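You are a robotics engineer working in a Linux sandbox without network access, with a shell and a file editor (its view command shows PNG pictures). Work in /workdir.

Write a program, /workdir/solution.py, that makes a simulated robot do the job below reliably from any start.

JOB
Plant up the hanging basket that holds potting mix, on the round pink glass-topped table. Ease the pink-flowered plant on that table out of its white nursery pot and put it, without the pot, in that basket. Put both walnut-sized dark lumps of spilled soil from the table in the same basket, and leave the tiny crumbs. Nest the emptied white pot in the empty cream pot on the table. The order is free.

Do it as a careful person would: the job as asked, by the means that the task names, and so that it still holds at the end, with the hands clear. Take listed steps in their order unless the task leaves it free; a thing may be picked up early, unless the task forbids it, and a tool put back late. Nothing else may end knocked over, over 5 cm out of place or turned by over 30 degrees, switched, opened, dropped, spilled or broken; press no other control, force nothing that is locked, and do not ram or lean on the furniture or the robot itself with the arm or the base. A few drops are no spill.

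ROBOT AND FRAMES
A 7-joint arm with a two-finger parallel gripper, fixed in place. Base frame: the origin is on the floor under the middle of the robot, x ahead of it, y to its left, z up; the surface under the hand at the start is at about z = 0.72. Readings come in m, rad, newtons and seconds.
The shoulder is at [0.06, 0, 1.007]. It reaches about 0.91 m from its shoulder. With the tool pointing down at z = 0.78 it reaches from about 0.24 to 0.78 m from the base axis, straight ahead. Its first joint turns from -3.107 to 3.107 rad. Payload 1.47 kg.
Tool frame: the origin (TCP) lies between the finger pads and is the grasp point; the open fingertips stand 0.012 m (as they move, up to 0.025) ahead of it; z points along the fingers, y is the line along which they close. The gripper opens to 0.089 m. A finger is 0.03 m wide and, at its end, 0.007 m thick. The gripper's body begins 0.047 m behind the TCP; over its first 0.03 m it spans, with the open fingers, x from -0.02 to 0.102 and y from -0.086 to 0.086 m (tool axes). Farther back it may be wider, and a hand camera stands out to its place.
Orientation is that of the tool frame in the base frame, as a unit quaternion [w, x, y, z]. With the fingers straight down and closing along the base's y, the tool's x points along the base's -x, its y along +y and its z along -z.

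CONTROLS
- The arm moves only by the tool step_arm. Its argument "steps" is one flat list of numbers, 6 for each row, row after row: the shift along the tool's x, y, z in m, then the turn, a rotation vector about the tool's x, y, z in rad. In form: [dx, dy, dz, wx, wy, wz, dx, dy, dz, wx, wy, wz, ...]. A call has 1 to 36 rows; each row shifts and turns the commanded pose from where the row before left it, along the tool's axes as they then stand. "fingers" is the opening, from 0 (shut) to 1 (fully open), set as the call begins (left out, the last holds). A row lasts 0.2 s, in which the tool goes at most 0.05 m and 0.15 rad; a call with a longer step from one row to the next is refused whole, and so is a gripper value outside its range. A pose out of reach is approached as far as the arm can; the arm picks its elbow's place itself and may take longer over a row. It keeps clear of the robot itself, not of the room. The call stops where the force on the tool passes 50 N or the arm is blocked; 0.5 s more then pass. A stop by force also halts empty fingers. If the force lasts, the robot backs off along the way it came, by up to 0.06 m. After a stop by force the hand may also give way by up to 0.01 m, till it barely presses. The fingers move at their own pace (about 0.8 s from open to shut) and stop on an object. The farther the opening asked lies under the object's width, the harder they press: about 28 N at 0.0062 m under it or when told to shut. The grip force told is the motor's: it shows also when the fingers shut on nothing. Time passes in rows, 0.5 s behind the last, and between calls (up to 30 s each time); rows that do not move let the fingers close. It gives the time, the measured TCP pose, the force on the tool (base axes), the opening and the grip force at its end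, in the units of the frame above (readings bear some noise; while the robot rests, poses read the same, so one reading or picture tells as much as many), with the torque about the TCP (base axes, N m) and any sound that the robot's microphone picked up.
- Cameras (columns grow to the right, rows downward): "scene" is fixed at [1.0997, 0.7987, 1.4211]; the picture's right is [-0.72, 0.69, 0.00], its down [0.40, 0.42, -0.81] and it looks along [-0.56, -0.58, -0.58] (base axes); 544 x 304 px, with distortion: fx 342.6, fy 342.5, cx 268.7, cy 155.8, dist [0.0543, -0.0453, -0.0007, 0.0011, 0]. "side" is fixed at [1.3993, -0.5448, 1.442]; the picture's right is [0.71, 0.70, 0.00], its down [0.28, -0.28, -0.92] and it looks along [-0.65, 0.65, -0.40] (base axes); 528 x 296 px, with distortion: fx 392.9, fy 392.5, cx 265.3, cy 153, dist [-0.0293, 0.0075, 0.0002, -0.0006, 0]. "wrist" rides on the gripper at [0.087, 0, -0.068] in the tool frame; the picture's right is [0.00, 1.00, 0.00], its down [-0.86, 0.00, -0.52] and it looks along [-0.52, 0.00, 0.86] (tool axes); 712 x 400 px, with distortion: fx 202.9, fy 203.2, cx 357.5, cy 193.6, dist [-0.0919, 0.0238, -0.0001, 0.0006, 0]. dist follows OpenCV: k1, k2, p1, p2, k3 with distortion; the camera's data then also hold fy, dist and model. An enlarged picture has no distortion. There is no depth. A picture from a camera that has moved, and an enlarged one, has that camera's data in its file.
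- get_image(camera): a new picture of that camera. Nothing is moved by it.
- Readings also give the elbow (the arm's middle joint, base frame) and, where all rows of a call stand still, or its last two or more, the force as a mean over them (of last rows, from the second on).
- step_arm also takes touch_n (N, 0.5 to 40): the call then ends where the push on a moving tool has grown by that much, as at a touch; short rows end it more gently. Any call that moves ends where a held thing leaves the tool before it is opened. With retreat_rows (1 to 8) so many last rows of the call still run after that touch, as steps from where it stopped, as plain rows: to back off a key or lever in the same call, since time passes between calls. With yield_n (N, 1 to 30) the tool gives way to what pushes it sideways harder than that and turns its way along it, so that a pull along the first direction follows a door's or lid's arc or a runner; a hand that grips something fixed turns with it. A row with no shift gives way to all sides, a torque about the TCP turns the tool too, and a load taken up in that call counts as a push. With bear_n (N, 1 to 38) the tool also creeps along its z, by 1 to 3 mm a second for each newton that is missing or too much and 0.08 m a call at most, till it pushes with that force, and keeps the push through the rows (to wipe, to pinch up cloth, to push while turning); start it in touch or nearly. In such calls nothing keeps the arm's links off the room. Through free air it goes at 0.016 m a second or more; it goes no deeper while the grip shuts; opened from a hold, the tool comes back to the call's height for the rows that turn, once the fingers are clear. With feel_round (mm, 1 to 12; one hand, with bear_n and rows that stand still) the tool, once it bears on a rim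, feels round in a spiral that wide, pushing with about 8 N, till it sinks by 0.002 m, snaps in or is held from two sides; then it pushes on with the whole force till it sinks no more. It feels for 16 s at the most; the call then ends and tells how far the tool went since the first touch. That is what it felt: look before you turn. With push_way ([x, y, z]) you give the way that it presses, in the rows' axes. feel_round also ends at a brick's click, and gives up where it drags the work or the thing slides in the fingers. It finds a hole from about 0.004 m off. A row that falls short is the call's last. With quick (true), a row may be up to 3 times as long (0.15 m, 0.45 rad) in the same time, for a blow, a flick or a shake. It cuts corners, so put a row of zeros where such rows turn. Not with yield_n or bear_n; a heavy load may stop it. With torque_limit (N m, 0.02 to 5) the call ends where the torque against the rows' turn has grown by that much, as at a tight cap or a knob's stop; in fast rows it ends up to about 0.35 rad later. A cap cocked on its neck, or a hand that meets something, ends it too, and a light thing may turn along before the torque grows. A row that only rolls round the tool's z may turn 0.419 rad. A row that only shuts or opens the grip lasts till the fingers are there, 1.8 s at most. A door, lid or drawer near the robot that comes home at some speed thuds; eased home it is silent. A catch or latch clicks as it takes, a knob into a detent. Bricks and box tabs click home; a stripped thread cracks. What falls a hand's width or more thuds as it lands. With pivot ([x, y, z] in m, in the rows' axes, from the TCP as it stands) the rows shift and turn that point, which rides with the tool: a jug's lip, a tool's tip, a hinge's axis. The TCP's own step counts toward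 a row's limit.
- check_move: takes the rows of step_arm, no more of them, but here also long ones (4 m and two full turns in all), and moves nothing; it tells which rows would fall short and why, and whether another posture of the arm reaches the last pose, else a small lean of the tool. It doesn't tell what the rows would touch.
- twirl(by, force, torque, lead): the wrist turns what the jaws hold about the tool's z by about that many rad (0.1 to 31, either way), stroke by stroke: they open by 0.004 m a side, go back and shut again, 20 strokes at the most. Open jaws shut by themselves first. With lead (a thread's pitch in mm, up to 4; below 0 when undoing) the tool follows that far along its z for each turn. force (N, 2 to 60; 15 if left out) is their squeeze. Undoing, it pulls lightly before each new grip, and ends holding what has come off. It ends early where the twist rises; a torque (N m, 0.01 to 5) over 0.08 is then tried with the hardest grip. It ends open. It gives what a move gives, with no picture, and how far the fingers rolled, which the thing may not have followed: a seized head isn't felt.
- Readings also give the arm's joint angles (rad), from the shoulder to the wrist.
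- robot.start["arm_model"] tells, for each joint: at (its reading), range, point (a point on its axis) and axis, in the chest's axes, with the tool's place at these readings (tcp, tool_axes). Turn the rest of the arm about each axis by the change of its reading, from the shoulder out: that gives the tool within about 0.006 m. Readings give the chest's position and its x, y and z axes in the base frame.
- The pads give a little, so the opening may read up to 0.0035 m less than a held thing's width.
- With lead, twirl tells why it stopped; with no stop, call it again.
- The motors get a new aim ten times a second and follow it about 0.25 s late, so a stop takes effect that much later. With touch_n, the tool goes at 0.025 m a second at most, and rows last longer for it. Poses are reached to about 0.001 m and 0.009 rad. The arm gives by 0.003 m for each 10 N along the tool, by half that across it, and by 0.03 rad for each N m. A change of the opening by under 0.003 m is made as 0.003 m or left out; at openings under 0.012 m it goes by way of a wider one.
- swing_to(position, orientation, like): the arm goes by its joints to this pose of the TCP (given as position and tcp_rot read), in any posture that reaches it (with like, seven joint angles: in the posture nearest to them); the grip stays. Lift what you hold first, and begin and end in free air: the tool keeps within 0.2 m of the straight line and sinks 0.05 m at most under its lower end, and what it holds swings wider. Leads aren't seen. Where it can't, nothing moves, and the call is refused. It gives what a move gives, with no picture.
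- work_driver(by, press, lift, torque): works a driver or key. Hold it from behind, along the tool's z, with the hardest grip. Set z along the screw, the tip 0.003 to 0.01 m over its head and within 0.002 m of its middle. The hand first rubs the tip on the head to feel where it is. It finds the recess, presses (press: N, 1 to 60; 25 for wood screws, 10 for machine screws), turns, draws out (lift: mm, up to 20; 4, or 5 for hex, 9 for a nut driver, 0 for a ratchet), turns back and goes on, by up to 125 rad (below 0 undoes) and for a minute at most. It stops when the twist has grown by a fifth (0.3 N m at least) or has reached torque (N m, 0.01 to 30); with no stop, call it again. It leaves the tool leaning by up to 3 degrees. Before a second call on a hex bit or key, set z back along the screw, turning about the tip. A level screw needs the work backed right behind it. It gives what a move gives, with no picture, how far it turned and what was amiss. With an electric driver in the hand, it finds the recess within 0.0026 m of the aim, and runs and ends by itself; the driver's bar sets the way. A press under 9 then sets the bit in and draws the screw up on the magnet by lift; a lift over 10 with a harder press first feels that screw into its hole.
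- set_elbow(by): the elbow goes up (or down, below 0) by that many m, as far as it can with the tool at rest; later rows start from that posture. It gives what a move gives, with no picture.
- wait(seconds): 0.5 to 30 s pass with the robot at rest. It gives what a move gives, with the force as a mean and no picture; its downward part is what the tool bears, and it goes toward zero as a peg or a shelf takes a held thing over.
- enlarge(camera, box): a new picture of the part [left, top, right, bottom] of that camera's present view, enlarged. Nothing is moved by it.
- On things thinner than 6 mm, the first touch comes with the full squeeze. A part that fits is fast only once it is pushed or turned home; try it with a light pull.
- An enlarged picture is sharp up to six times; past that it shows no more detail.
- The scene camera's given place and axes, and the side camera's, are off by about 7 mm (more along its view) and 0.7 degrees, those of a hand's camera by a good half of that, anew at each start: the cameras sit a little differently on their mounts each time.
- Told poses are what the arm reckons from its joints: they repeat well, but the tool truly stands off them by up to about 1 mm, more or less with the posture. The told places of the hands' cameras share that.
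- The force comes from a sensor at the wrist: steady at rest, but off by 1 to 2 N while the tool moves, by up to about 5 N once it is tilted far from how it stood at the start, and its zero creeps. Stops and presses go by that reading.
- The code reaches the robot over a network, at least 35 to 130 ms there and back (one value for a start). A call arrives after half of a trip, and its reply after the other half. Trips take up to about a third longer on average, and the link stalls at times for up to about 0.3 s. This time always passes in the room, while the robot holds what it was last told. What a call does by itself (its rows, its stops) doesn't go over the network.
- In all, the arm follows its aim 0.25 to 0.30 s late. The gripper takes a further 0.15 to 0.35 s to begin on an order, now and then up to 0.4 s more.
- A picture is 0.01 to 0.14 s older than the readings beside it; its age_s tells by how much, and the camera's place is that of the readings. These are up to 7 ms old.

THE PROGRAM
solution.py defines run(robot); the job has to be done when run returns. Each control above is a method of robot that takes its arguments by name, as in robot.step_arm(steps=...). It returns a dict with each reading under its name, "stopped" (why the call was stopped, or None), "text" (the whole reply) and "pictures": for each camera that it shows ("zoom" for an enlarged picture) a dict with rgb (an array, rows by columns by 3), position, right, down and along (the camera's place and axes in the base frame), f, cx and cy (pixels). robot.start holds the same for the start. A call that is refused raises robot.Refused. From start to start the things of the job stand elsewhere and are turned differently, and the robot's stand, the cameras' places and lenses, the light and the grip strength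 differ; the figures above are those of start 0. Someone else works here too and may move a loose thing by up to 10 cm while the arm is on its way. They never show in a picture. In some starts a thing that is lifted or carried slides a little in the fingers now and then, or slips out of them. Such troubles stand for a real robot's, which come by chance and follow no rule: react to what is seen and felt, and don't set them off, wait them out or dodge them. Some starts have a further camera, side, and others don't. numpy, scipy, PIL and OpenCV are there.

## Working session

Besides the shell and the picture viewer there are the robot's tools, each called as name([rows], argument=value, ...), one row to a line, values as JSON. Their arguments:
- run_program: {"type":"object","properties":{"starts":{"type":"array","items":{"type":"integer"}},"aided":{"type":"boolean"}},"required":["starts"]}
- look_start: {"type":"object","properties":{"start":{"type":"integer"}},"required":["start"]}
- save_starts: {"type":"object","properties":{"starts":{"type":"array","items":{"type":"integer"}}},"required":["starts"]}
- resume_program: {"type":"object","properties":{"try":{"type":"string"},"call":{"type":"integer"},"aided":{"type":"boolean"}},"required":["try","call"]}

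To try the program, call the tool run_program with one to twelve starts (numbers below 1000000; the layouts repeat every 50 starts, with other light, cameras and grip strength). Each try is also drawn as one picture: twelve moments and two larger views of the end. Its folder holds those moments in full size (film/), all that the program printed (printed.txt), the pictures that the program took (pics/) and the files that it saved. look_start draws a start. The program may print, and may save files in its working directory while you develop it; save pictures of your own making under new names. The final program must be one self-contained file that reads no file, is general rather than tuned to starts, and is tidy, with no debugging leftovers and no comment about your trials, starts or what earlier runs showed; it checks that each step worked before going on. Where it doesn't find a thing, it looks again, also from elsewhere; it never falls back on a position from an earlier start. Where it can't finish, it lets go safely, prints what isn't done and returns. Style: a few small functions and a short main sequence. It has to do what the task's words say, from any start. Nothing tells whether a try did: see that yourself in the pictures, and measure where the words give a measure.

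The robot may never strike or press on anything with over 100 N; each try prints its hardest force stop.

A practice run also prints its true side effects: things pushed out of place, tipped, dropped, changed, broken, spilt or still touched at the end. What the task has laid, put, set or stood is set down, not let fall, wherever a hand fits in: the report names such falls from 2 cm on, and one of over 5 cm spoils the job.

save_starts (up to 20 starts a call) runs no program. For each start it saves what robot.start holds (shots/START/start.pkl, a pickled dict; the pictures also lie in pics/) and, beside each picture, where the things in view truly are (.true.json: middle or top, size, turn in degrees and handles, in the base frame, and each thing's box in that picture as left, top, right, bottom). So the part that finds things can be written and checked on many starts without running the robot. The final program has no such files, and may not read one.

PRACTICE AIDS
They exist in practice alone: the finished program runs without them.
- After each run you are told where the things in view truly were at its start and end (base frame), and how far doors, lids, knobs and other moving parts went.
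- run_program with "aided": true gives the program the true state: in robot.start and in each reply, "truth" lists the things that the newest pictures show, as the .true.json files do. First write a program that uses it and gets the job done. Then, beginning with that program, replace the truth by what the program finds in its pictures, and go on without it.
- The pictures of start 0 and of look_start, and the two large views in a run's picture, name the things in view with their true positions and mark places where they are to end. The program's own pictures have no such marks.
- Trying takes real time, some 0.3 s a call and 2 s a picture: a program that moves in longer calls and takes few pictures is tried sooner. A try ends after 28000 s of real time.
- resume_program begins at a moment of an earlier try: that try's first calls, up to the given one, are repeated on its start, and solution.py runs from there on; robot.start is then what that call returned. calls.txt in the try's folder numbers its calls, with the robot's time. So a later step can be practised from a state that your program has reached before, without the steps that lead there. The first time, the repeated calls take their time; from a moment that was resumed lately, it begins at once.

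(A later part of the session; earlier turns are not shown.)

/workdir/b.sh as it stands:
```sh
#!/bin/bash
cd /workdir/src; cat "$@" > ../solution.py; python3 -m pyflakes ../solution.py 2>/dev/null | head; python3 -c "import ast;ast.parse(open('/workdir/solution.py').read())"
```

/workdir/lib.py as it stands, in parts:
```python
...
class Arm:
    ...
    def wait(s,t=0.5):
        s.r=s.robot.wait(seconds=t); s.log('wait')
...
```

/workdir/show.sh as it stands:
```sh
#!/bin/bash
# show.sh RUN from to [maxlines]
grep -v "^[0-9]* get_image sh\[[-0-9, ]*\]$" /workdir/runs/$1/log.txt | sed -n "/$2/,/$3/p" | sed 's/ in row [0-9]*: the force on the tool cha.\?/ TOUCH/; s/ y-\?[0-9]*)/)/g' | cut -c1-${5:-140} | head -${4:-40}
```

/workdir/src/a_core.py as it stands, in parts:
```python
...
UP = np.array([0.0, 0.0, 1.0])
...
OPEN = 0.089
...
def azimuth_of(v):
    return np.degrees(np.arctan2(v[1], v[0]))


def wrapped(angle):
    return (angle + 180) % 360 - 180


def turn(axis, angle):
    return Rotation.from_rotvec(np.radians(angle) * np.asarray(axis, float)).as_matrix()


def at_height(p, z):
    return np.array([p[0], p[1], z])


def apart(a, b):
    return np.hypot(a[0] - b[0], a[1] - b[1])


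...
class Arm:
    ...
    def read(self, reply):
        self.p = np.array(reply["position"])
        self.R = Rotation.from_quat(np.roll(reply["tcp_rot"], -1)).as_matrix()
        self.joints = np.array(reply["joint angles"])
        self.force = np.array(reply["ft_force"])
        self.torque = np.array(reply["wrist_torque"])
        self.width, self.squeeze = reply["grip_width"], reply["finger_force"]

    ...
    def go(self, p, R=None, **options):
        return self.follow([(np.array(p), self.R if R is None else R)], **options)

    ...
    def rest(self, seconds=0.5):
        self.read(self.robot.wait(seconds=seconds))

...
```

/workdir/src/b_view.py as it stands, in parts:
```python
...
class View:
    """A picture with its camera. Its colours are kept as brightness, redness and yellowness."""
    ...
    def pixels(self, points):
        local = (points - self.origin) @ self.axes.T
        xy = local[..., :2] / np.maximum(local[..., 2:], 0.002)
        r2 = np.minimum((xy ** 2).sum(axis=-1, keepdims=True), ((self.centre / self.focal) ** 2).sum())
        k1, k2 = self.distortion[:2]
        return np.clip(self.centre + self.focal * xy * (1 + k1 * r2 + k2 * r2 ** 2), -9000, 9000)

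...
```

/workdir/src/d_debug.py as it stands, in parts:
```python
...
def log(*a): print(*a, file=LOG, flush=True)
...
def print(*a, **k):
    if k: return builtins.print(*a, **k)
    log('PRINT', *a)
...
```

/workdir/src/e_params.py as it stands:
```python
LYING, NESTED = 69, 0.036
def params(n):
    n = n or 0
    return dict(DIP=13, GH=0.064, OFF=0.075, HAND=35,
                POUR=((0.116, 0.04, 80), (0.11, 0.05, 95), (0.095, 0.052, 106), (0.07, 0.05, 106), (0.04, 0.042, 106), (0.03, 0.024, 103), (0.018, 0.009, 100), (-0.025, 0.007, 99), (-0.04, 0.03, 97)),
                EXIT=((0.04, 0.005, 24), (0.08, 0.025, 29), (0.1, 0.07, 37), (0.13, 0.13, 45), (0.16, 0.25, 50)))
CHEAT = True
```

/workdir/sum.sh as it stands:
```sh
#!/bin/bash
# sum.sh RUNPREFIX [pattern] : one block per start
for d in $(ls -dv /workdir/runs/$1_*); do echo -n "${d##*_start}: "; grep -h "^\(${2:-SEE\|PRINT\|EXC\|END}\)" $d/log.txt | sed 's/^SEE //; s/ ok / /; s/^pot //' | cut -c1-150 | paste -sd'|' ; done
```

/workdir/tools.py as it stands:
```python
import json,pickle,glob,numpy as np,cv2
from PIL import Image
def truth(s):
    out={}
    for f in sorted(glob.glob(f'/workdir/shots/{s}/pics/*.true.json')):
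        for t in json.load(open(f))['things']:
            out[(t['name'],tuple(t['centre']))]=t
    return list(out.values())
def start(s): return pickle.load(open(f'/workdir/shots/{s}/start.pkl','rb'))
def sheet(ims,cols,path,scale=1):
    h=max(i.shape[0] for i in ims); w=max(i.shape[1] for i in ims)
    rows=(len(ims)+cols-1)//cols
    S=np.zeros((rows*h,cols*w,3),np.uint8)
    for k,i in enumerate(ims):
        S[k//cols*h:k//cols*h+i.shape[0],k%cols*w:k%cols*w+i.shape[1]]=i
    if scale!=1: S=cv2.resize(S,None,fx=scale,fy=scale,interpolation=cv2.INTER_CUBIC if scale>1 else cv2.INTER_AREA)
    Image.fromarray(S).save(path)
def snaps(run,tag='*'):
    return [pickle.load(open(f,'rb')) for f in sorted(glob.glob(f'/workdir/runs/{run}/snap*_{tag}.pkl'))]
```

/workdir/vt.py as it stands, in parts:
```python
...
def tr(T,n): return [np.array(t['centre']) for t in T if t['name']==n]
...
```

run_program(starts=[8,9], aided=true)

```text
start 8: the program ran to its end; ended at 312 s after 176 calls; force stops 0; side effects: soil clod broken; picture: runs/082_start8/film.png
truly, at the start (base frame, m): pink calibrachoa plant middle [0.378, 0.193, 0.776], turned -45.0 degrees; planted hanging basket middle [0.643, 0.415, 0.798], turned -35.0 degrees; soil clod middle [0.54, 0.146, 0.736], turned 83.0 degrees; soil clod middle [0.536, 0.014, 0.732], turned 144.0 degrees; pink calibrachoa nursery pot middle [0.378, 0.193, 0.781], turned -165.0 degrees; spare nursery pot middle [0.672, 0.092, 0.781], turned -45.0 degrees; pink calibrachoa shoots middle [0.383, 0.132, 0.896], turned to 0.1 degrees (shut 0.0, open -50.0); pink calibrachoa shoots middle [0.438, 0.189, 0.904], turned to 0.1 degrees (shut 0.0, open -50.0); pink calibrachoa shoots middle [0.376,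 0.256, 0.901], turned to 0.2 degrees (shut 0.0, open -50.0); pink calibrachoa shoots middle [0.307, 0.202, 0.874], turned to 0.2 degrees (shut 0.0, open -50.0); plant label middle [0.382, 0.409, 0.89], turned 51.0 degrees; plant food jar lid middle [0.36, 0.428, 0.88], turned -39.0 degrees; plant food jar middle [0.36, 0.428, 0.803], turned -39.0 degrees
truly, at the end (base frame, m): pink calibrachoa plant middle [0.408, 0.151, 0.77], turned -53.0 degrees; planted hanging basket middle [0.644, 0.421, 0.798], turned -37.0 degrees; soil clod middle [0.562, 0.428, 0.818], turned 179.0 degrees; soil clod middle [0.562, 0.451, 0.801], turned -120.0 degrees; pink calibrachoa nursery pot middle [0.665, 0.092, 0.817], turned 174.0 degrees; spare nursery pot middle [0.665, 0.092, 0.781], turned -41.0 degrees; pink calibrachoa shoots middle [0.503, 0.185, 0.859], turned to -1.9 degrees (shut 0.0, open -50.0); pink calibrachoa shoots middle [0.427, 0.251, 0.836], turned to -1.2 degrees (shut 0.0, open -50.0); pink calibrachoa shoots middle [0.539, 0.198, 0.793], turned to -1.5 degrees (shut 0.0, open -50.0); pink calibrachoa shoots middle [0.494, 0.263, 0.784], turned to -10.7 degrees (shut 0.0, open -50.0); soil crumb middle [0.305, 0.203, 0.725], turned -45.0 degrees; soil crumb middle [0.347, 0.255, 0.725], turned -46.0 degrees; soil crumb middle [0.287, 0.244, 0.724], turned -45.0 degrees; soil crumb middle [0.291, 0.277, 0.724], turned -45.0 degrees; soil crumb middle [0.3, 0.307, 0.725], turned -45.0 degrees; plant label middle [0.382, 0.409, 0.89], turned 51.0 degrees
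truly, parts that move: pink calibrachoa shoots turns from 0 (shut) to -50 (open) degrees: 0.1 at the start, 0.1 to 0.1 on the way, 0.1 at the end; pink calibrachoa shoots turns from 0 (shut) to -50 (open) degrees: 0.1 at the start, 0.1 to 0.1 on the way, 0.1 at the end; pink calibrachoa shoots turns from 0 (shut) to -50 (open) degrees: 0.2 at the start, 0.2 to 0.2 on the way, 0.2 at the end; pink calibrachoa shoots turns from 0 (shut) to -50 (open) degrees: 0.2 at the start, 0.2 to 0.2 on the way, 0.2 at the end; pink calibrachoa shoots turns from 0 (shut) to -50 (open) degrees: -9.2 at the start, -9.2 to -9.2 on the way, -9.2 at the end; pink calibrachoa shoots turns from 0 (shut) to -50 (open) degrees: 0.2 at the start, 0.2 to 0.2 on the way, 0.2 at the end; pink calibrachoa shoots turns from 0 (shut) to -50 (open) degrees: 0.1 at the start, 0.1 to 0.1 on the way, 0.1 at the end; pink calibrachoa shoots turns from 0 (shut) to -50 (open) degrees: 0.2 at the start, 0.2 to 0.2 on the way, 0.2 at the end
EXC Setback('the arm fell short')

start 9: the program ran to its end; ended at 370 s after 193 calls; force stops 0; side effects: soil clod broken; picture: runs/082_start9/film.png
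truly, at the start (base frame, m): pink calibrachoa plant middle [0.378, 0.264, 0.776], turned -45.0 degrees; planted hanging basket middle [0.643, 0.485, 0.798], turned -35.0 degrees; soil clod middle [0.493, 0.079, 0.736], turned -112.0 degrees; soil clod middle [0.539, 0.178, 0.732], turned 146.0 degrees; pink calibrachoa nursery pot middle [0.378, 0.264, 0.781], turned -165.0 degrees; spare nursery pot middle [0.672, 0.163, 0.781], turned -45.0 degrees; pink calibrachoa shoots middle [0.383, 0.202, 0.896], turned to 0.1 degrees (shut 0.0, open -50.0); pink calibrachoa shoots middle [0.438, 0.26, 0.904], turned to 0.1 degrees (shut 0.0, open -50.0); pink calibrachoa shoots middle [0.307, 0.273, 0.874], turned to 0.2 degrees (shut 0.0, open -50.0); pink calibrachoa shoots middle [0.376, 0.327, 0.901], turned to 0.2 degrees (shut 0.0, open -50.0)
truly, at the end (base frame, m): pink calibrachoa plant middle [0.662, 0.56, 0.838], turned -48.0 degrees; planted hanging basket middle [0.643, 0.486, 0.798], turned -35.0 degrees; soil clod middle [0.564, 0.506, 0.799], turned -28.0 degrees; soil clod middle [0.57, 0.466, 0.814], turned -135.0 degrees; pink calibrachoa nursery pot middle [0.671, 0.166, 0.818], turned 171.0 degrees; spare nursery pot middle [0.672, 0.166, 0.781], turned -44.0 degrees; plant label middle [0.382, 0.48, 0.89], turned 51.0 degrees; plant food jar lid middle [0.36, 0.499, 0.88], turned -39.0 degrees; pink calibrachoa shoots middle [0.625, 0.618, 0.939], turned to -4.8 degrees (shut 0.0, open -50.0); pink calibrachoa shoots middle [0.697, 0.552, 0.967], turned to -0.4 degrees (shut 0.0, open -50.0); plant food jar middle [0.36, 0.499, 0.803], turned -39.0 degrees; pink calibrachoa shoots middle [0.747, 0.602, 0.943], turned to -5.4 degrees (shut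 0.0, open -50.0); pink calibrachoa shoots middle [0.695, 0.665, 0.926], turned to -3.3 degrees (shut 0.0, open -50.0); basket hanger cord middle [0.462, 0.498, 0.723]; basket hanger hook middle [0.445, 0.58, 0.723], turned 15.0 degrees; soil crumb middle [0.304, 0.411, 0.724], turned -45.0 degrees
truly, parts that move: pink calibrachoa shoots turns from 0 (shut) to -50 (open) degrees: 0.1 at the start, 0.1 to 0.7 on the way, 0.7 at the end; pink calibrachoa shoots turns from 0 (shut) to -50 (open) degrees: 0.1 at the start, 0.1 to 0.2 on the way, 0.2 at the end; pink calibrachoa shoots turns from 0 (shut) to -50 (open) degrees: 0.2 at the start, 0.2 to 0.2 on the way, 0.2 at the end; pink calibrachoa shoots turns from 0 (shut) to -50 (open) degrees: 0.2 at the start, 0.2 to 0.2 on the way, 0.2 at the end; pink calibrachoa shoots turns from 0 (shut) to -50 (open) degrees: -7.6 at the start, -7.6 to -7.6 on the way, -7.6 at the end; pink calibrachoa shoots turns from 0 (shut) to -50 (open) degrees: 0.2 at the start, 0.2 to 0.2 on the way, 0.2 at the end; pink calibrachoa shoots turns from 0 (shut) to -50 (open) degrees: 0.2 at the start, 0.2 to 0.2 on the way, 0.2 at the end; pink calibrachoa shoots turns from 0 (shut) to -50 (open) degrees: 0.2 at the start, 0.2 to 0.2 on the way, 0.2 at the end
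```

```bash
cd /workdir; ./sum.sh 082
```

```text
8: white(1 2) 0.37 0.30 0.26 0.42 0.12|cream(-5 5) 0.71|table T(544 272) B(2 -2) ahead 55|clods (-2 4) (1 7)|width 36.0 (-2 2)|clods (-2 5)|width 42.0 (-2 3)|PRINT gather_clod: it slipped out of the fingers|clods (-3 4)|width 39.2 (-3 3)|white(2 2) 0.42 0.12|white(-2 -0) 0.42|white(-0 2) 0.38|NO white(0 -2) 0.34|NO white(0 -2) 0.38|white(-1 3) 0.45|cream(-5 1) 0.66|white(-4 2) 0.34|ball (2 1 1) daz -1 tilt 69 branch 40/25 0.46|PRINT plant_up: the arm fell short|EXC ^^^^^^^^^^^^^^^^^^^^^^^^^^^^^^^^^|END tilt 69 [0.76 0.55 0.36]
9: white(-4 2) 0.31 0.28 0.31 0.45 0.13|cream(2 -1) 0.75|table T(540 340) B(-1 6) ahead 56|clods (0 -2) (-0 1)|width 44.3 (4 1)|PRINT gather_clod: it slipped out of the fingers|clods (0 -3) (-1 0)|width 42.3 (2 1)|clods (-1 1)|width 34.4 (3 1)|white(-3 2) 0.46 0.13|white(1 2) 0.44|white(3 -4) 0.42|white(-1 2) 0.43|cream(1 3) 0.70|white(3 -1) 0.39|ball (-1 0 1) daz -4 tilt 69 branch 50/28 0.51|END tilt 29 [0.27 0.4  0.88]
```

```bash
cd /workdir; sed -i 's/ | head/ | head/' show.sh; f(){ grep -v "get_image\|SEE" runs/$1/log.txt | sed -n "/$2/,/$3/p" | sed 's/ in row [0-9]*: the force on the tool cha.\?/ TOUCH/; s/ y-\?[0-9]*)/)/g; s/ j -\?[0-9.]* -\?[0-9.]* -\?[0-9.]*//' | awk '{k=$2$3$4$5$6; if(k!=p||NF>6)print; p=k}' | cut -c1-110 | head -${4:-40}; }; declare -f f > f.sh; f 082_start8 "PHASE grasp_clod" "PHASE grasp_potted" 62
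```

```text
PHASE grasp_clod
13 (537 21 1041) F0,-0,0 w65.9/0 
14 (536 21 947) F-0,-0,0 w65.9/0 
15 (537 21 806) F0,0,0 w65.9/0 
16 (537 22 806) F0,0,0 w65.9/0 
18 (535 16 791) F0,-0,0 w65.9/0 
19 (534 16 747) F-0,-0,0 w65.9/0 
20 (534 16 747) F-1,0,3 w37.4/8 
PHASE carry_clod
21 (534 16 753) F-0,0,0 w37.4/8  cl41(534 15 738 t0)
22 (532 46 925) F0,-0,-0 w37.4/8  cl41(532 45 909 t0)
23 (555 226 930) F0,0,0 w37.4/8  cl41(555 225 915 t0)
24 (558 457 879) F0,-0,0 w37.4/8  cl41(558 457 865 t0)
25 (558 458 844) F-0,-0,0 w37.4/8 TOUCHcl41(558 457 829 t0)
27 (558 458 834) F0,-1,0 w37.4/8 TOUCH cl41(558 457 819 t0)
29 (558 457 834) F-0,-1,0 w47.2/0  cl41(557 446 805 t37)
30 (557 458 930) F0,-0,0 w47.2/0  cl41(557 448 805 t25)
31 (511 420 1068) F0,-0,0 w47.2/0  cl41(558 447 804 t16)
32 (586 128 1072) F-0,-0,0 w88.9/0  cl41(559 443 803 t10)
33 (586 128 1072) F0,-0,0 w88.9/0 
35 (454 392 1069) F0,-0,0 w88.9/0 
PHASE grasp_clod
38 (566 102 1040) F0,0,0 w65.9/0 
39 (565 103 941) F0,0,0 w65.9/0 
40 (546 136 807) F0,0,0 w65.9/0 
41 (545 136 807) F0,0,0 w65.9/0 
43 (544 138 792) F0,0,0 w65.9/0 
44 (537 150 749) F0,-0,0 w65.9/0 
45 (538 150 749) F0,-0,0 w40.7/0 
46 (538 150 749) F0,-0,0 w58.7/0 
47 (538 150 749) F-0,-0,0 w39.2/0 
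48 (538 150 749) F-0,0,0 w57.2/0 
49 (538 150 749) F-0,-0,1 w38.2/10 
PHASE carry_clod
50 (537 150 756) F0,-0,0 w45.4/2 in row 2: the held thing left the to
51 (537 150 756) F0,-0,0 w37.1/0 
PRINT gather_clod: it slipped out of the fingers
PHASE stand_clear
52 (551 127 852) F-0,-0,0 w37.1/0 
53 (550 126 1070) F-0,-0,0 w37.1/0 
54 (588 129 1070) F-0,-0,0 w88.9/0 
55 (588 129 1070) F-0,0,0 w88.9/0 
57 (456 393 1070) F-0,-0,0 w88.9/0 
58 (455 393 1070) F0,-0,0 w88.9/0 
PHASE grasp_clod
60 (564 100 1040) F-0,-0,0 w65.9/0 
61 (563 103 941) F-0,-0,0 w65.9/0 
62 (544 135 807) F-0,-0,0 w65.9/0 
63 (544 135 807) F0,-0,0 w65.9/0 
65 (542 137 792) F-0,0,0 w65.9/0 
66 (536 149 749) F-0,0,0 w65.9/0 
67 (536 149 749) F-0,0,0 w38.2/0 
68 (536 149 749) F-0,0,0 w56.2/0 
69 (536 149 749) F-0,0,0 w36.0/0  cl49(538 143 736 t0)
70 (536 149 749) F-0,0,0 w54.0/0 
71 (536 149 749) F-0,-0,0 w43.9/0 in row 1: the held thing left the to
72 (536 149 749) F-0,0,0 w51.5/0 
73 (536 149 749) F-0,0,0 w33.8/7 
PHASE carry_clod
74 (536 149 755) F-0,0,0 w33.8/6  cl49(538 143 742 t1)
75 (536 149 925) F-0,0,-0 w33.8/7  cl49(538 143 911 t1)
76 (554 228 930) F-0,0,0 w33.8/7  cl49(558 219 919 t16)
```

```bash
cd /workdir; . f.sh; f 082_start8 "PHASE grasp_ball" END 14;  grep -A8 "PHASE grasp_ball" runs/082_start8/log.txt | grep -o "j .*" | head; f 082_start9 "PHASE grasp_clod" "PHASE grasp_potted" 70 | grep -v "w\(88\|66\|65\|89\)\.[0-9]/0 *$"
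```

```text
PHASE grasp_ball
166 (391 52 1040) F0,0,0 w88.9/0 
167 (391 50 838) F-0,0,0 w88.9/0 
170 (385 97 790) F-0,0,0 w88.9/0 
171 (426 156 781) F-2,-2,-1 w88.9/0  sh[-20]
172 (426 156 783) F-2,1,3 w84.2/19  sh[-18, -11]
PHASE bed_in
173 (426 153 793) F-5,-8,-7 w84.2/18  pl(410 145 777 t63) bk(644 421 798 t0) cl49(561 428 818 t62) cl41(562 45
PRINT plant_up: the arm fell short
PHASE stand_clear
174 (426 156 787) F-2,-2,-4 w83.9/16 TOUCH pl(410 147 773 t64) sh[-15]
175 (426 155 787) F0,-0,0 w88.9/0  pl(408 151 770 t68)
176 (437 119 842) F-0,0,0 w88.9/0  out of reach, approached as far as the arm can=row 7 (row 7: joint 2, 7 at 
EXC ^^^^^^^^^^^^^^^^^^^^^^^^^^^^^^^^^
j 1.8 -0.9 -2.9 
j 1.6 -1.4 -3.1 
j 1.6 -1.4 -3.1 
j 1.6 -1.6 -3.1 
j 1.8 -1.6 -3.0  sh[-20]
j 1.8 -1.6 -3.0  sh[-18, -11]
j 1.7 -1.6 -3.0  pl(410 145 777 t63 y-57) bk(644 421 798 t0 y-37) cl49(561 428 818 t62 y179) cl41(562 451 801 t6 y-120) sh[-17] out of reach, approached as far as the arm can=row 3 (row 3: joint 2, 7 at its end (1 is at the shoulder); 
PHASE grasp_clod
20 (497 81 747) F0,0,0 w44.2/2 
21 (497 81 747) F0,0,0 w61.4/0 
22 (497 81 748) F-1,-0,3 w42.9/4 
23 (497 81 746) F0,0,0 w59.2/0 
24 (497 81 748) F0,-0,3 w41.9/5  cl49(495 79 736 t3)
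PHASE carry_clod
25 (497 81 753) F0,0,1 w39.0/0 in row 2: the held thing left the to cl49(495 81 737 t7)
26 (497 81 753) F0,0,0 w39.0/0  cl49(496 80 736 t0)
PRINT gather_clod: it slipped out of the fingers
PHASE stand_clear
27 (497 81 853) F-0,0,0 w39.0/0 
28 (497 81 1070) F0,0,-0 w39.0/0 
PHASE grasp_clod
42 (498 82 746) F0,0,0 w41.6/0 
43 (498 82 746) F0,-0,0 w59.5/0 
44 (497 82 746) F0,0,0 w39.7/0 in row 1: the held thing left the to
45 (498 82 746) F0,0,0 w57.0/0 
46 (498 82 746) F0,0,0 w37.1/1 
47 (498 82 746) F0,0,0 w55.0/0 
48 (498 82 746) F0,0,0 w36.8/4 
PHASE carry_clod
49 (497 82 751) F0,0,-0 w36.8/3  cl49(495 78 741 t0)
50 (502 112 925) F0,0,-0 w36.8/3  cl49(500 108 915 t0)
51 (553 296 930) F0,-0,0 w36.8/3  cl49(550 292 920 t0)
52 (551 528 881) F0,0,1 w36.8/3  cl49(560 526 874 t24)
53 (550 528 828) F0,-1,1 w36.8/3 TOUCHcl49(560 525 820 t24)
54 (550 528 828) F-0,-0,1 w36.8/3 
55 (551 528 826) F0,-1,1 w36.8/3 TOUCH
57 (551 528 826) F-0,-1,1 w47.4/0  cl49(568 512 802 t33)
58 (552 529 931) F0,-0,0 w47.4/0 
59 (478 456 1069) F0,-0,0 w47.4/0 
PHASE grasp_clod
73 (541 180 748) F-0,-0,0 w35.2/4 
PHASE carry_clod
74 (541 180 754) F0,-0,-0 w35.2/4  cl41(541 180 738 t0)
75 (534 200 925) F-0,-0,0 w35.2/4  cl41(534 200 909 t0)
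76 (552 295 931) F-0,-0,-0 w35.2/4  cl41(553 293 914 t8)
77 (545 468 880) F0,0,0 w33.9/2  cl41(547 467 863 t8)
78 (546 468 837) F1,0,1 w33.9/2 TOUCHcl49(567 511 801 t36) cl41(548 467 820 t4)
79 (546 469 837) F1,-0,0 w33.9/2 
80 (545 468 836) F1,-0,1 w33.9/2 TOUCH
82 (545 468 836) F0,-0,0 w43.5/0  cl41(563 466 818 t38)
83 (546 469 931) F0,0,0 w43.5/0 
84 (501 429 1068) F0,0,0 w43.5/0 
```

```bash
cd /workdir; python3 - <<'E'
from tools import *
for run in ('082_start8','082_start9'):
    prev={}
    for k,s in enumerate(snaps(run)):
        for t in s['truth']:
            if t['name']=='soil clod':
                if not prev: print(t)
                key=round(t['size'][0]*100); v=(t['size'],t['yaw'],t['tilt'])
                if prev.get(key)!=v and t['centre'][2]<0.76: print(run,k+1,s['tag'],v,t['centre'],'toolaz %.0f'%np.degrees(np.arctan2(-s['R'][1,0],-s['R'][0,0])) if 'grasp' in s['tag'] else '')
                prev[key]=v
E
cat runs/082_start9/printed.txt | head -5 | cut -c1-200; sed -n 42,50p runs/082_start9/calls.txt | cut -c1-160
```

```text
{'name': 'soil clod', 'centre': [0.54, 0.146, 0.736], 'size': [0.049, 0.04, 0.032], 'yaw': 83.0, 'tilt': 0, 'foot_top_z': [0.72, 0.752]}
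082_start8 1 see_table ([0.049, 0.04, 0.032], 83.0, 0) [0.54, 0.146, 0.736] 
082_start8 1 see_table ([0.041, 0.039, 0.025], 144.0, 0) [0.536, 0.014, 0.732] 
{'name': 'soil clod', 'centre': [0.493, 0.079, 0.736], 'size': [0.049, 0.04, 0.032], 'yaw': -112.0, 'tilt': 0, 'foot_top_z': [0.72, 0.752]}
082_start9 1 see_table ([0.049, 0.04, 0.032], -112.0, 0) [0.493, 0.079, 0.736] 
082_start9 1 see_table ([0.041, 0.039, 0.025], 146.0, 0) [0.539, 0.178, 0.732] 
082_start9 6 see_clods ([0.049, 0.04, 0.032], -125.0, 0) [0.496, 0.08, 0.736] 
42 77.9 s step_arm
43 79.3 s step_arm
44 81.5 s step_arm
45 82.7 s step_arm
46 83.9 s step_arm
47 85.2 s step_arm
48 86.4 s step_arm
49 87.4 s step_arm
50 90.7 s step_arm
```

```bash
cd /workdir; cat > st7.py <<'E'
from vt import *
out=[]
for run in ('082_start8','082_start9'):
    for s in snaps(run,'grasp_clod'):
        v=View(s['pic']); c=min(tr(s['truth'],'soil clod'),key=lambda c:apart(c,s['p'])); u=v.pixels(c); k=3.2
        im=cv2.warpAffine(np.clip(s['pic']['rgb']*2.0,0,255).astype(np.uint8),np.array([[k,0,130-k*u[0]],[0,k,130-k*u[1]]]),(260,260),flags=cv2.INTER_CUBIC)
        t=[t for t in s['truth'] if t['name']=='soil clod' and np.allclose(t['centre'],c)][0]
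        cv2.putText(im,'%d rel%.0f'%(t['size'][0]*1000,wrapped(2*(t['yaw']-azimuth_of(-s['R'][:,0])))/2),(4,16),0,0.5,(255,255,0)); out.append(im)
sheet(out,6,'v/p.png')
E
python3 st7.py; cat > src/p0.py <<'E'
def probe(robot): robot.wait(seconds=1)
E
./b.sh a_core.py b_view.py c_task.py e_params.py d_debug.py p0.py
```

```text
(no output)
```

View /workdir/v/p.png

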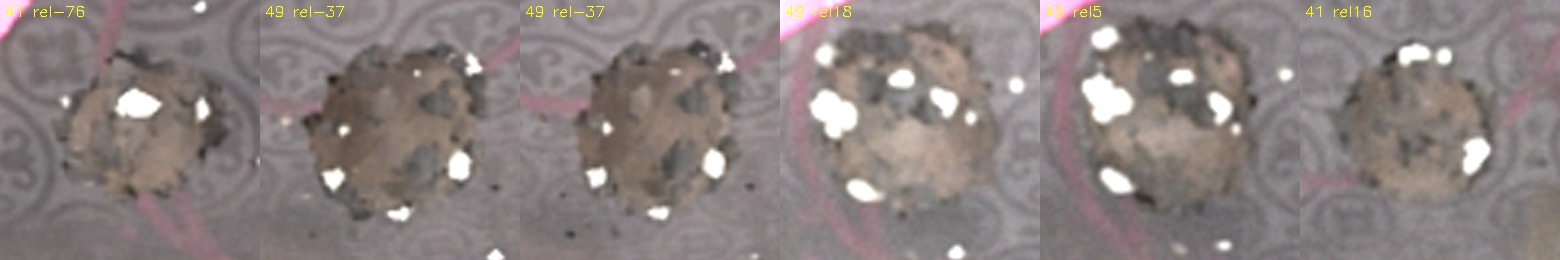

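resume_program(try="082_start9", call=43, aided=false)

```text
start 9: the program ran to its end; ended at 81 s after 1 calls; force stops 0; side effects: none; picture: runs/083_start9/film.png
truly, at the start (base frame, m): pink calibrachoa plant middle [0.378, 0.264, 0.776], turned -45.0 degrees; planted hanging basket middle [0.643, 0.485, 0.798], turned -35.0 degrees; soil clod middle [0.493, 0.079, 0.736], turned -112.0 degrees; soil clod middle [0.539, 0.178, 0.732], turned 146.0 degrees; pink calibrachoa nursery pot middle [0.378, 0.264, 0.781], turned -165.0 degrees; spare nursery pot middle [0.672, 0.163, 0.781], turned -45.0 degrees; pink calibrachoa shoots middle [0.383, 0.202, 0.896], turned to 0.1 degrees (shut 0.0, open -50.0); pink calibrachoa shoots middle [0.438, 0.26, 0.904], turned to 0.1 degrees (shut 0.0, open -50.0); pink calibrachoa shoots middle [0.307, 0.273, 0.874], turned to 0.2 degrees (shut 0.0, open -50.0); pink calibrachoa shoots middle [0.376, 0.327, 0.901], turned to 0.2 degrees (shut 0.0, open -50.0)
truly, at the end (base frame, m): pink calibrachoa plant middle [0.378, 0.264, 0.776], turned -45.0 degrees; planted hanging basket middle [0.643, 0.485, 0.798], turned -35.0 degrees; soil clod middle [0.497, 0.079, 0.736], turned -127.0 degrees; soil clod middle [0.539, 0.178, 0.732], turned 146.0 degrees; pink calibrachoa nursery pot middle [0.378, 0.264, 0.781], turned -165.0 degrees; spare nursery pot middle [0.672, 0.163, 0.781], turned -45.0 degrees; pink calibrachoa shoots middle [0.383, 0.202, 0.896], turned to 0.1 degrees (shut 0.0, open -50.0); pink calibrachoa shoots middle [0.438, 0.26, 0.904], turned to 0.1 degrees (shut 0.0, open -50.0); soil crumb middle [0.305, 0.274, 0.725], turned -45.0 degrees; pink calibrachoa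 shoots middle [0.307, 0.273, 0.874], turned to 0.2 degrees (shut 0.0, open -50.0); pink calibrachoa shoots middle [0.376, 0.327, 0.901], turned to 0.2 degrees (shut 0.0, open -50.0); soil crumb middle [0.287, 0.315, 0.724], turned -45.0 degrees; soil crumb middle [0.291, 0.348, 0.724], turned -45.0 degrees; basket hanger cord middle [0.462, 0.498, 0.723]; plant food jar middle [0.36, 0.499, 0.803], turned -39.0 degrees; plant label middle [0.382, 0.48, 0.89], turned 51.0 degrees
truly, parts that move: pink calibrachoa shoots turns from 0 (shut) to -50 (open) degrees: 0.1 at the start, 0.1 to 0.1 on the way, 0.1 at the end; pink calibrachoa shoots turns from 0 (shut) to -50 (open) degrees: 0.1 at the start, 0.1 to 0.1 on the way, 0.1 at the end; pink calibrachoa shoots turns from 0 (shut) to -50 (open) degrees: 0.2 at the start, 0.2 to 0.2 on the way, 0.2 at the end; pink calibrachoa shoots turns from 0 (shut) to -50 (open) degrees: 0.2 at the start, 0.2 to 0.2 on the way, 0.2 at the end
```

```bash
cd /workdir
cat > src/p4.py <<'E'
def probe(robot):
    arm = Arm(robot); rng = np.random.default_rng(2); R0 = arm.R
    def ask(w, n=0):
        r = robot.step_arm(steps=[0.0] * 6, fingers=w / 1000 / OPEN); arm.read(r); S = [(arm.width * 1000, arm.squeeze)]; left = bool(r['stopped'])
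        if n and (arm.squeeze > 0.6 or abs(arm.width * 1000 - w) > 0.7 or left):
            for _ in range(n): arm.rest(); S.append((arm.width * 1000, arm.squeeze))
        if len(S) == 1: return ''
        odd = left or np.ptp(S, axis=0).max() > 1.3 or S[0][1] > 4 * (S[0][0] - w) + 2.5
        return '%.1f:' % w + ('ODD' + 'L' * left + ','.join('%.1f/%.0f' % s for s in S) if odd else '%.1f/%.0f' % S[0])
    def clod(): return min((t for t in robot.last['truth'] if t['name'] == 'soil clod'), key=lambda t: apart(t['centre'], arm.p))
    for k in range(22):
        ask(64); t = clod(); R = turn(UP, rng.uniform(-70, 70)) @ R0; z = (0.7465, 0.753)[k % 2]
        arm.go(at_height(t['centre'], z) + rng.uniform(-0.003, 0.003) * R[:, 1], R, step=0.01); out = []
        for w in np.arange(47 + rng.uniform(0, 2), 24, -2.0):
            out.append(ask(w, 3))
            if arm.squeeze > 5: break
            ask(w + 16)
        log('SEQ', 'lh'[k % 2], 'rel%.0f' % wrapped(t['yaw'] - azimuth_of(-R[:, 0])), 't%d' % t['tilt'], *filter(None, out))
E
./b.sh a_core.py b_view.py c_task.py e_params.py d_debug.py p4.py
```

```text
(no output)
```

resume_program(try="082_start9", call=19, aided=true)

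```text
start 9: the program ran to its end; ended at 761 s after 570 calls; force stops 0; side effects: soil clod broken; soil clod is still touched; picture: runs/084_start9/film.png
truly, at the start (base frame, m): pink calibrachoa plant middle [0.378, 0.264, 0.776], turned -45.0 degrees; planted hanging basket middle [0.643, 0.485, 0.798], turned -35.0 degrees; soil clod middle [0.493, 0.079, 0.736], turned -112.0 degrees; soil clod middle [0.539, 0.178, 0.732], turned 146.0 degrees; pink calibrachoa nursery pot middle [0.378, 0.264, 0.781], turned -165.0 degrees; spare nursery pot middle [0.672, 0.163, 0.781], turned -45.0 degrees; pink calibrachoa shoots middle [0.383, 0.202, 0.896], turned to 0.1 degrees (shut 0.0, open -50.0); pink calibrachoa shoots middle [0.438, 0.26, 0.904], turned to 0.1 degrees (shut 0.0, open -50.0); pink calibrachoa shoots middle [0.307, 0.273, 0.874], turned to 0.2 degrees (shut 0.0, open -50.0); pink calibrachoa shoots middle [0.376, 0.327, 0.901], turned to 0.2 degrees (shut 0.0, open -50.0)
truly, at the end (base frame, m): pink calibrachoa plant middle [0.378, 0.264, 0.776], turned -45.0 degrees; planted hanging basket middle [0.643, 0.485, 0.798], turned -35.0 degrees; soil clod middle [0.476, 0.088, 0.736], turned -110.0 degrees; soil clod middle [0.539, 0.178, 0.732], turned 146.0 degrees; pink calibrachoa nursery pot middle [0.378, 0.264, 0.781], turned -165.0 degrees; spare nursery pot middle [0.672, 0.163, 0.781], turned -45.0 degrees; pink calibrachoa shoots middle [0.383, 0.202, 0.896], turned to 0.1 degrees (shut 0.0, open -50.0); pink calibrachoa shoots middle [0.438, 0.26, 0.904], turned to 0.1 degrees (shut 0.0, open -50.0); pink calibrachoa shoots middle [0.307, 0.273, 0.874], turned to 0.2 degrees (shut 0.0, open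 -50.0); pink calibrachoa shoots middle [0.376, 0.327, 0.901], turned to 0.2 degrees (shut 0.0, open -50.0); basket hanger cord middle [0.462, 0.498, 0.723]; plant food jar middle [0.36, 0.499, 0.803], turned -39.0 degrees; plant label middle [0.382, 0.48, 0.89], turned 51.0 degrees; plant food jar lid middle [0.36, 0.499, 0.88], turned -39.0 degrees
truly, parts that move: pink calibrachoa shoots turns from 0 (shut) to -50 (open) degrees: 0.1 at the start, 0.1 to 0.1 on the way, 0.1 at the end; pink calibrachoa shoots turns from 0 (shut) to -50 (open) degrees: 0.1 at the start, 0.1 to 0.1 on the way, 0.1 at the end; pink calibrachoa shoots turns from 0 (shut) to -50 (open) degrees: 0.2 at the start, 0.2 to 0.2 on the way, 0.2 at the end; pink calibrachoa shoots turns from 0 (shut) to -50 (open) degrees: 0.2 at the start, 0.2 to 0.2 on the way, 0.2 at the end
```

```bash
cd /workdir; grep -h "^SEQ\|EXC" runs/084_start9/log.txt | cut -c5-220
```

```text
l rel-129 t0 44.6:ODD43.5/21,44.8/0,44.8/0,44.8/0 40.6:ODDL42.2/4,42.2/3,42.2/3,42.2/3 38.6:41.6/7
h rel-106 t0 42.5:43.5/2 40.5:42.9/6
l rel-118 t0 43.5:44.2/1 41.5:43.2/3 39.5:42.2/6
h rel175 t0 35.3:35.8/1 33.3:35.2/6
l rel-153 t0 41.8:42.2/1 39.8:ODDL37.8/20,40.3/0,40.3/0,40.3/0 37.8:38.4/2 35.8:37.8/7
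h rel179 t1 32.4:33.3/2 30.4:32.6/6
l rel-143 t1 37.7:38.1/1 35.7:37.8/4 33.7:36.8/9
h rel-160 t1 34.6:ODDL44.2/0,34.9/0,34.9/1,34.9/0 32.6:33.9/3 30.6:33.6/10
l rel-133 t1 37.9:38.1/1 35.9:37.1/2 33.9:36.8/5
h rel173 t1 33.2:33.6/1 31.2:32.3/3 29.2:31.7/8
l rel-114 t1 42.4:ODD41.9/1,41.9/0,41.9/0,41.9/1 40.4:41.3/2 38.4:40.6/5 36.4:40.0/9
h rel155 t1 35.8:36.5/1 33.8:35.2/4 31.8:34.9/9
l rel-155 t1 36.7:37.8/1 34.7:36.8/5 32.7:35.8/9
h rel-145 t1 36.2:36.5/1 34.2:35.5/3 32.2:34.9/7
l rel160 t1 34.4:35.5/3 32.4:34.9/7
h rel-133 t1 37.4:38.1/2 35.4:37.1/5 33.4:36.8/10
l rel-100 t1 42.4:ODDL45.4/0,42.2/0,42.2/0,42.2/0 40.4:ODD38.4/19,40.6/0,40.6/0,40.6/0 38.4:ODD38.4/19,39.0/0,39.0/0,39.0/0 36.4:38.4/4 34.4:37.8/8
h rel-152 t1 32.7:33.3/1 30.7:ODD32.3/6,32.3/6,32.3/7,32.3/6
l rel-142 t1 32.2:33.6/3 30.2:32.6/7
h rel169 t1 43.4:44.2/0 41.4:ODD40.6/0,40.6/0,40.6/0,40.6/0 33.4:34.6/2 31.4:33.6/6
l rel-108 t1 36.2:37.1/2 34.2:36.5/6
h rel-102 t1 34.7:ODD35.8/4,35.8/5,35.8/5,35.8/6
```

```bash
cd /workdir/src && ls -la && cat b.sh && cat a_core.py
```

```text
total 96
drwxr-xr-x 2 agent agent  4096 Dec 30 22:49 .
drwxr-xr-x 9 agent agent  4096 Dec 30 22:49 ..
-rw-r--r-- 1 agent agent 10554 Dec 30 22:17 a_core.py
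-rw-r--r-- 1 agent agent  3185 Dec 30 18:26 b_truth.py
-rw-r--r-- 1 agent agent 10829 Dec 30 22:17 b_view.py
-rw-r--r-- 1 agent agent 16456 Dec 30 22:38 c_task.py
-rw-r--r-- 1 agent agent  8387 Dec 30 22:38 d_debug.py
-rw-r--r-- 1 agent agent   438 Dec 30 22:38 e_params.py
-rw-r--r-- 1 agent agent    40 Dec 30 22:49 p0.py
-rw-r--r-- 1 agent agent   732 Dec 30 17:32 p1.py
-rw-r--r-- 1 agent agent  1497 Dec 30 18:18 p2.py
-rw-r--r-- 1 agent agent  1502 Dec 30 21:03 p3.py
-rw-r--r-- 1 agent agent  1300 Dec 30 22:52 p4.py
-rw-r--r-- 1 agent agent  2091 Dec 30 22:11 p5.pycat: b.sh: No such file or directory
```

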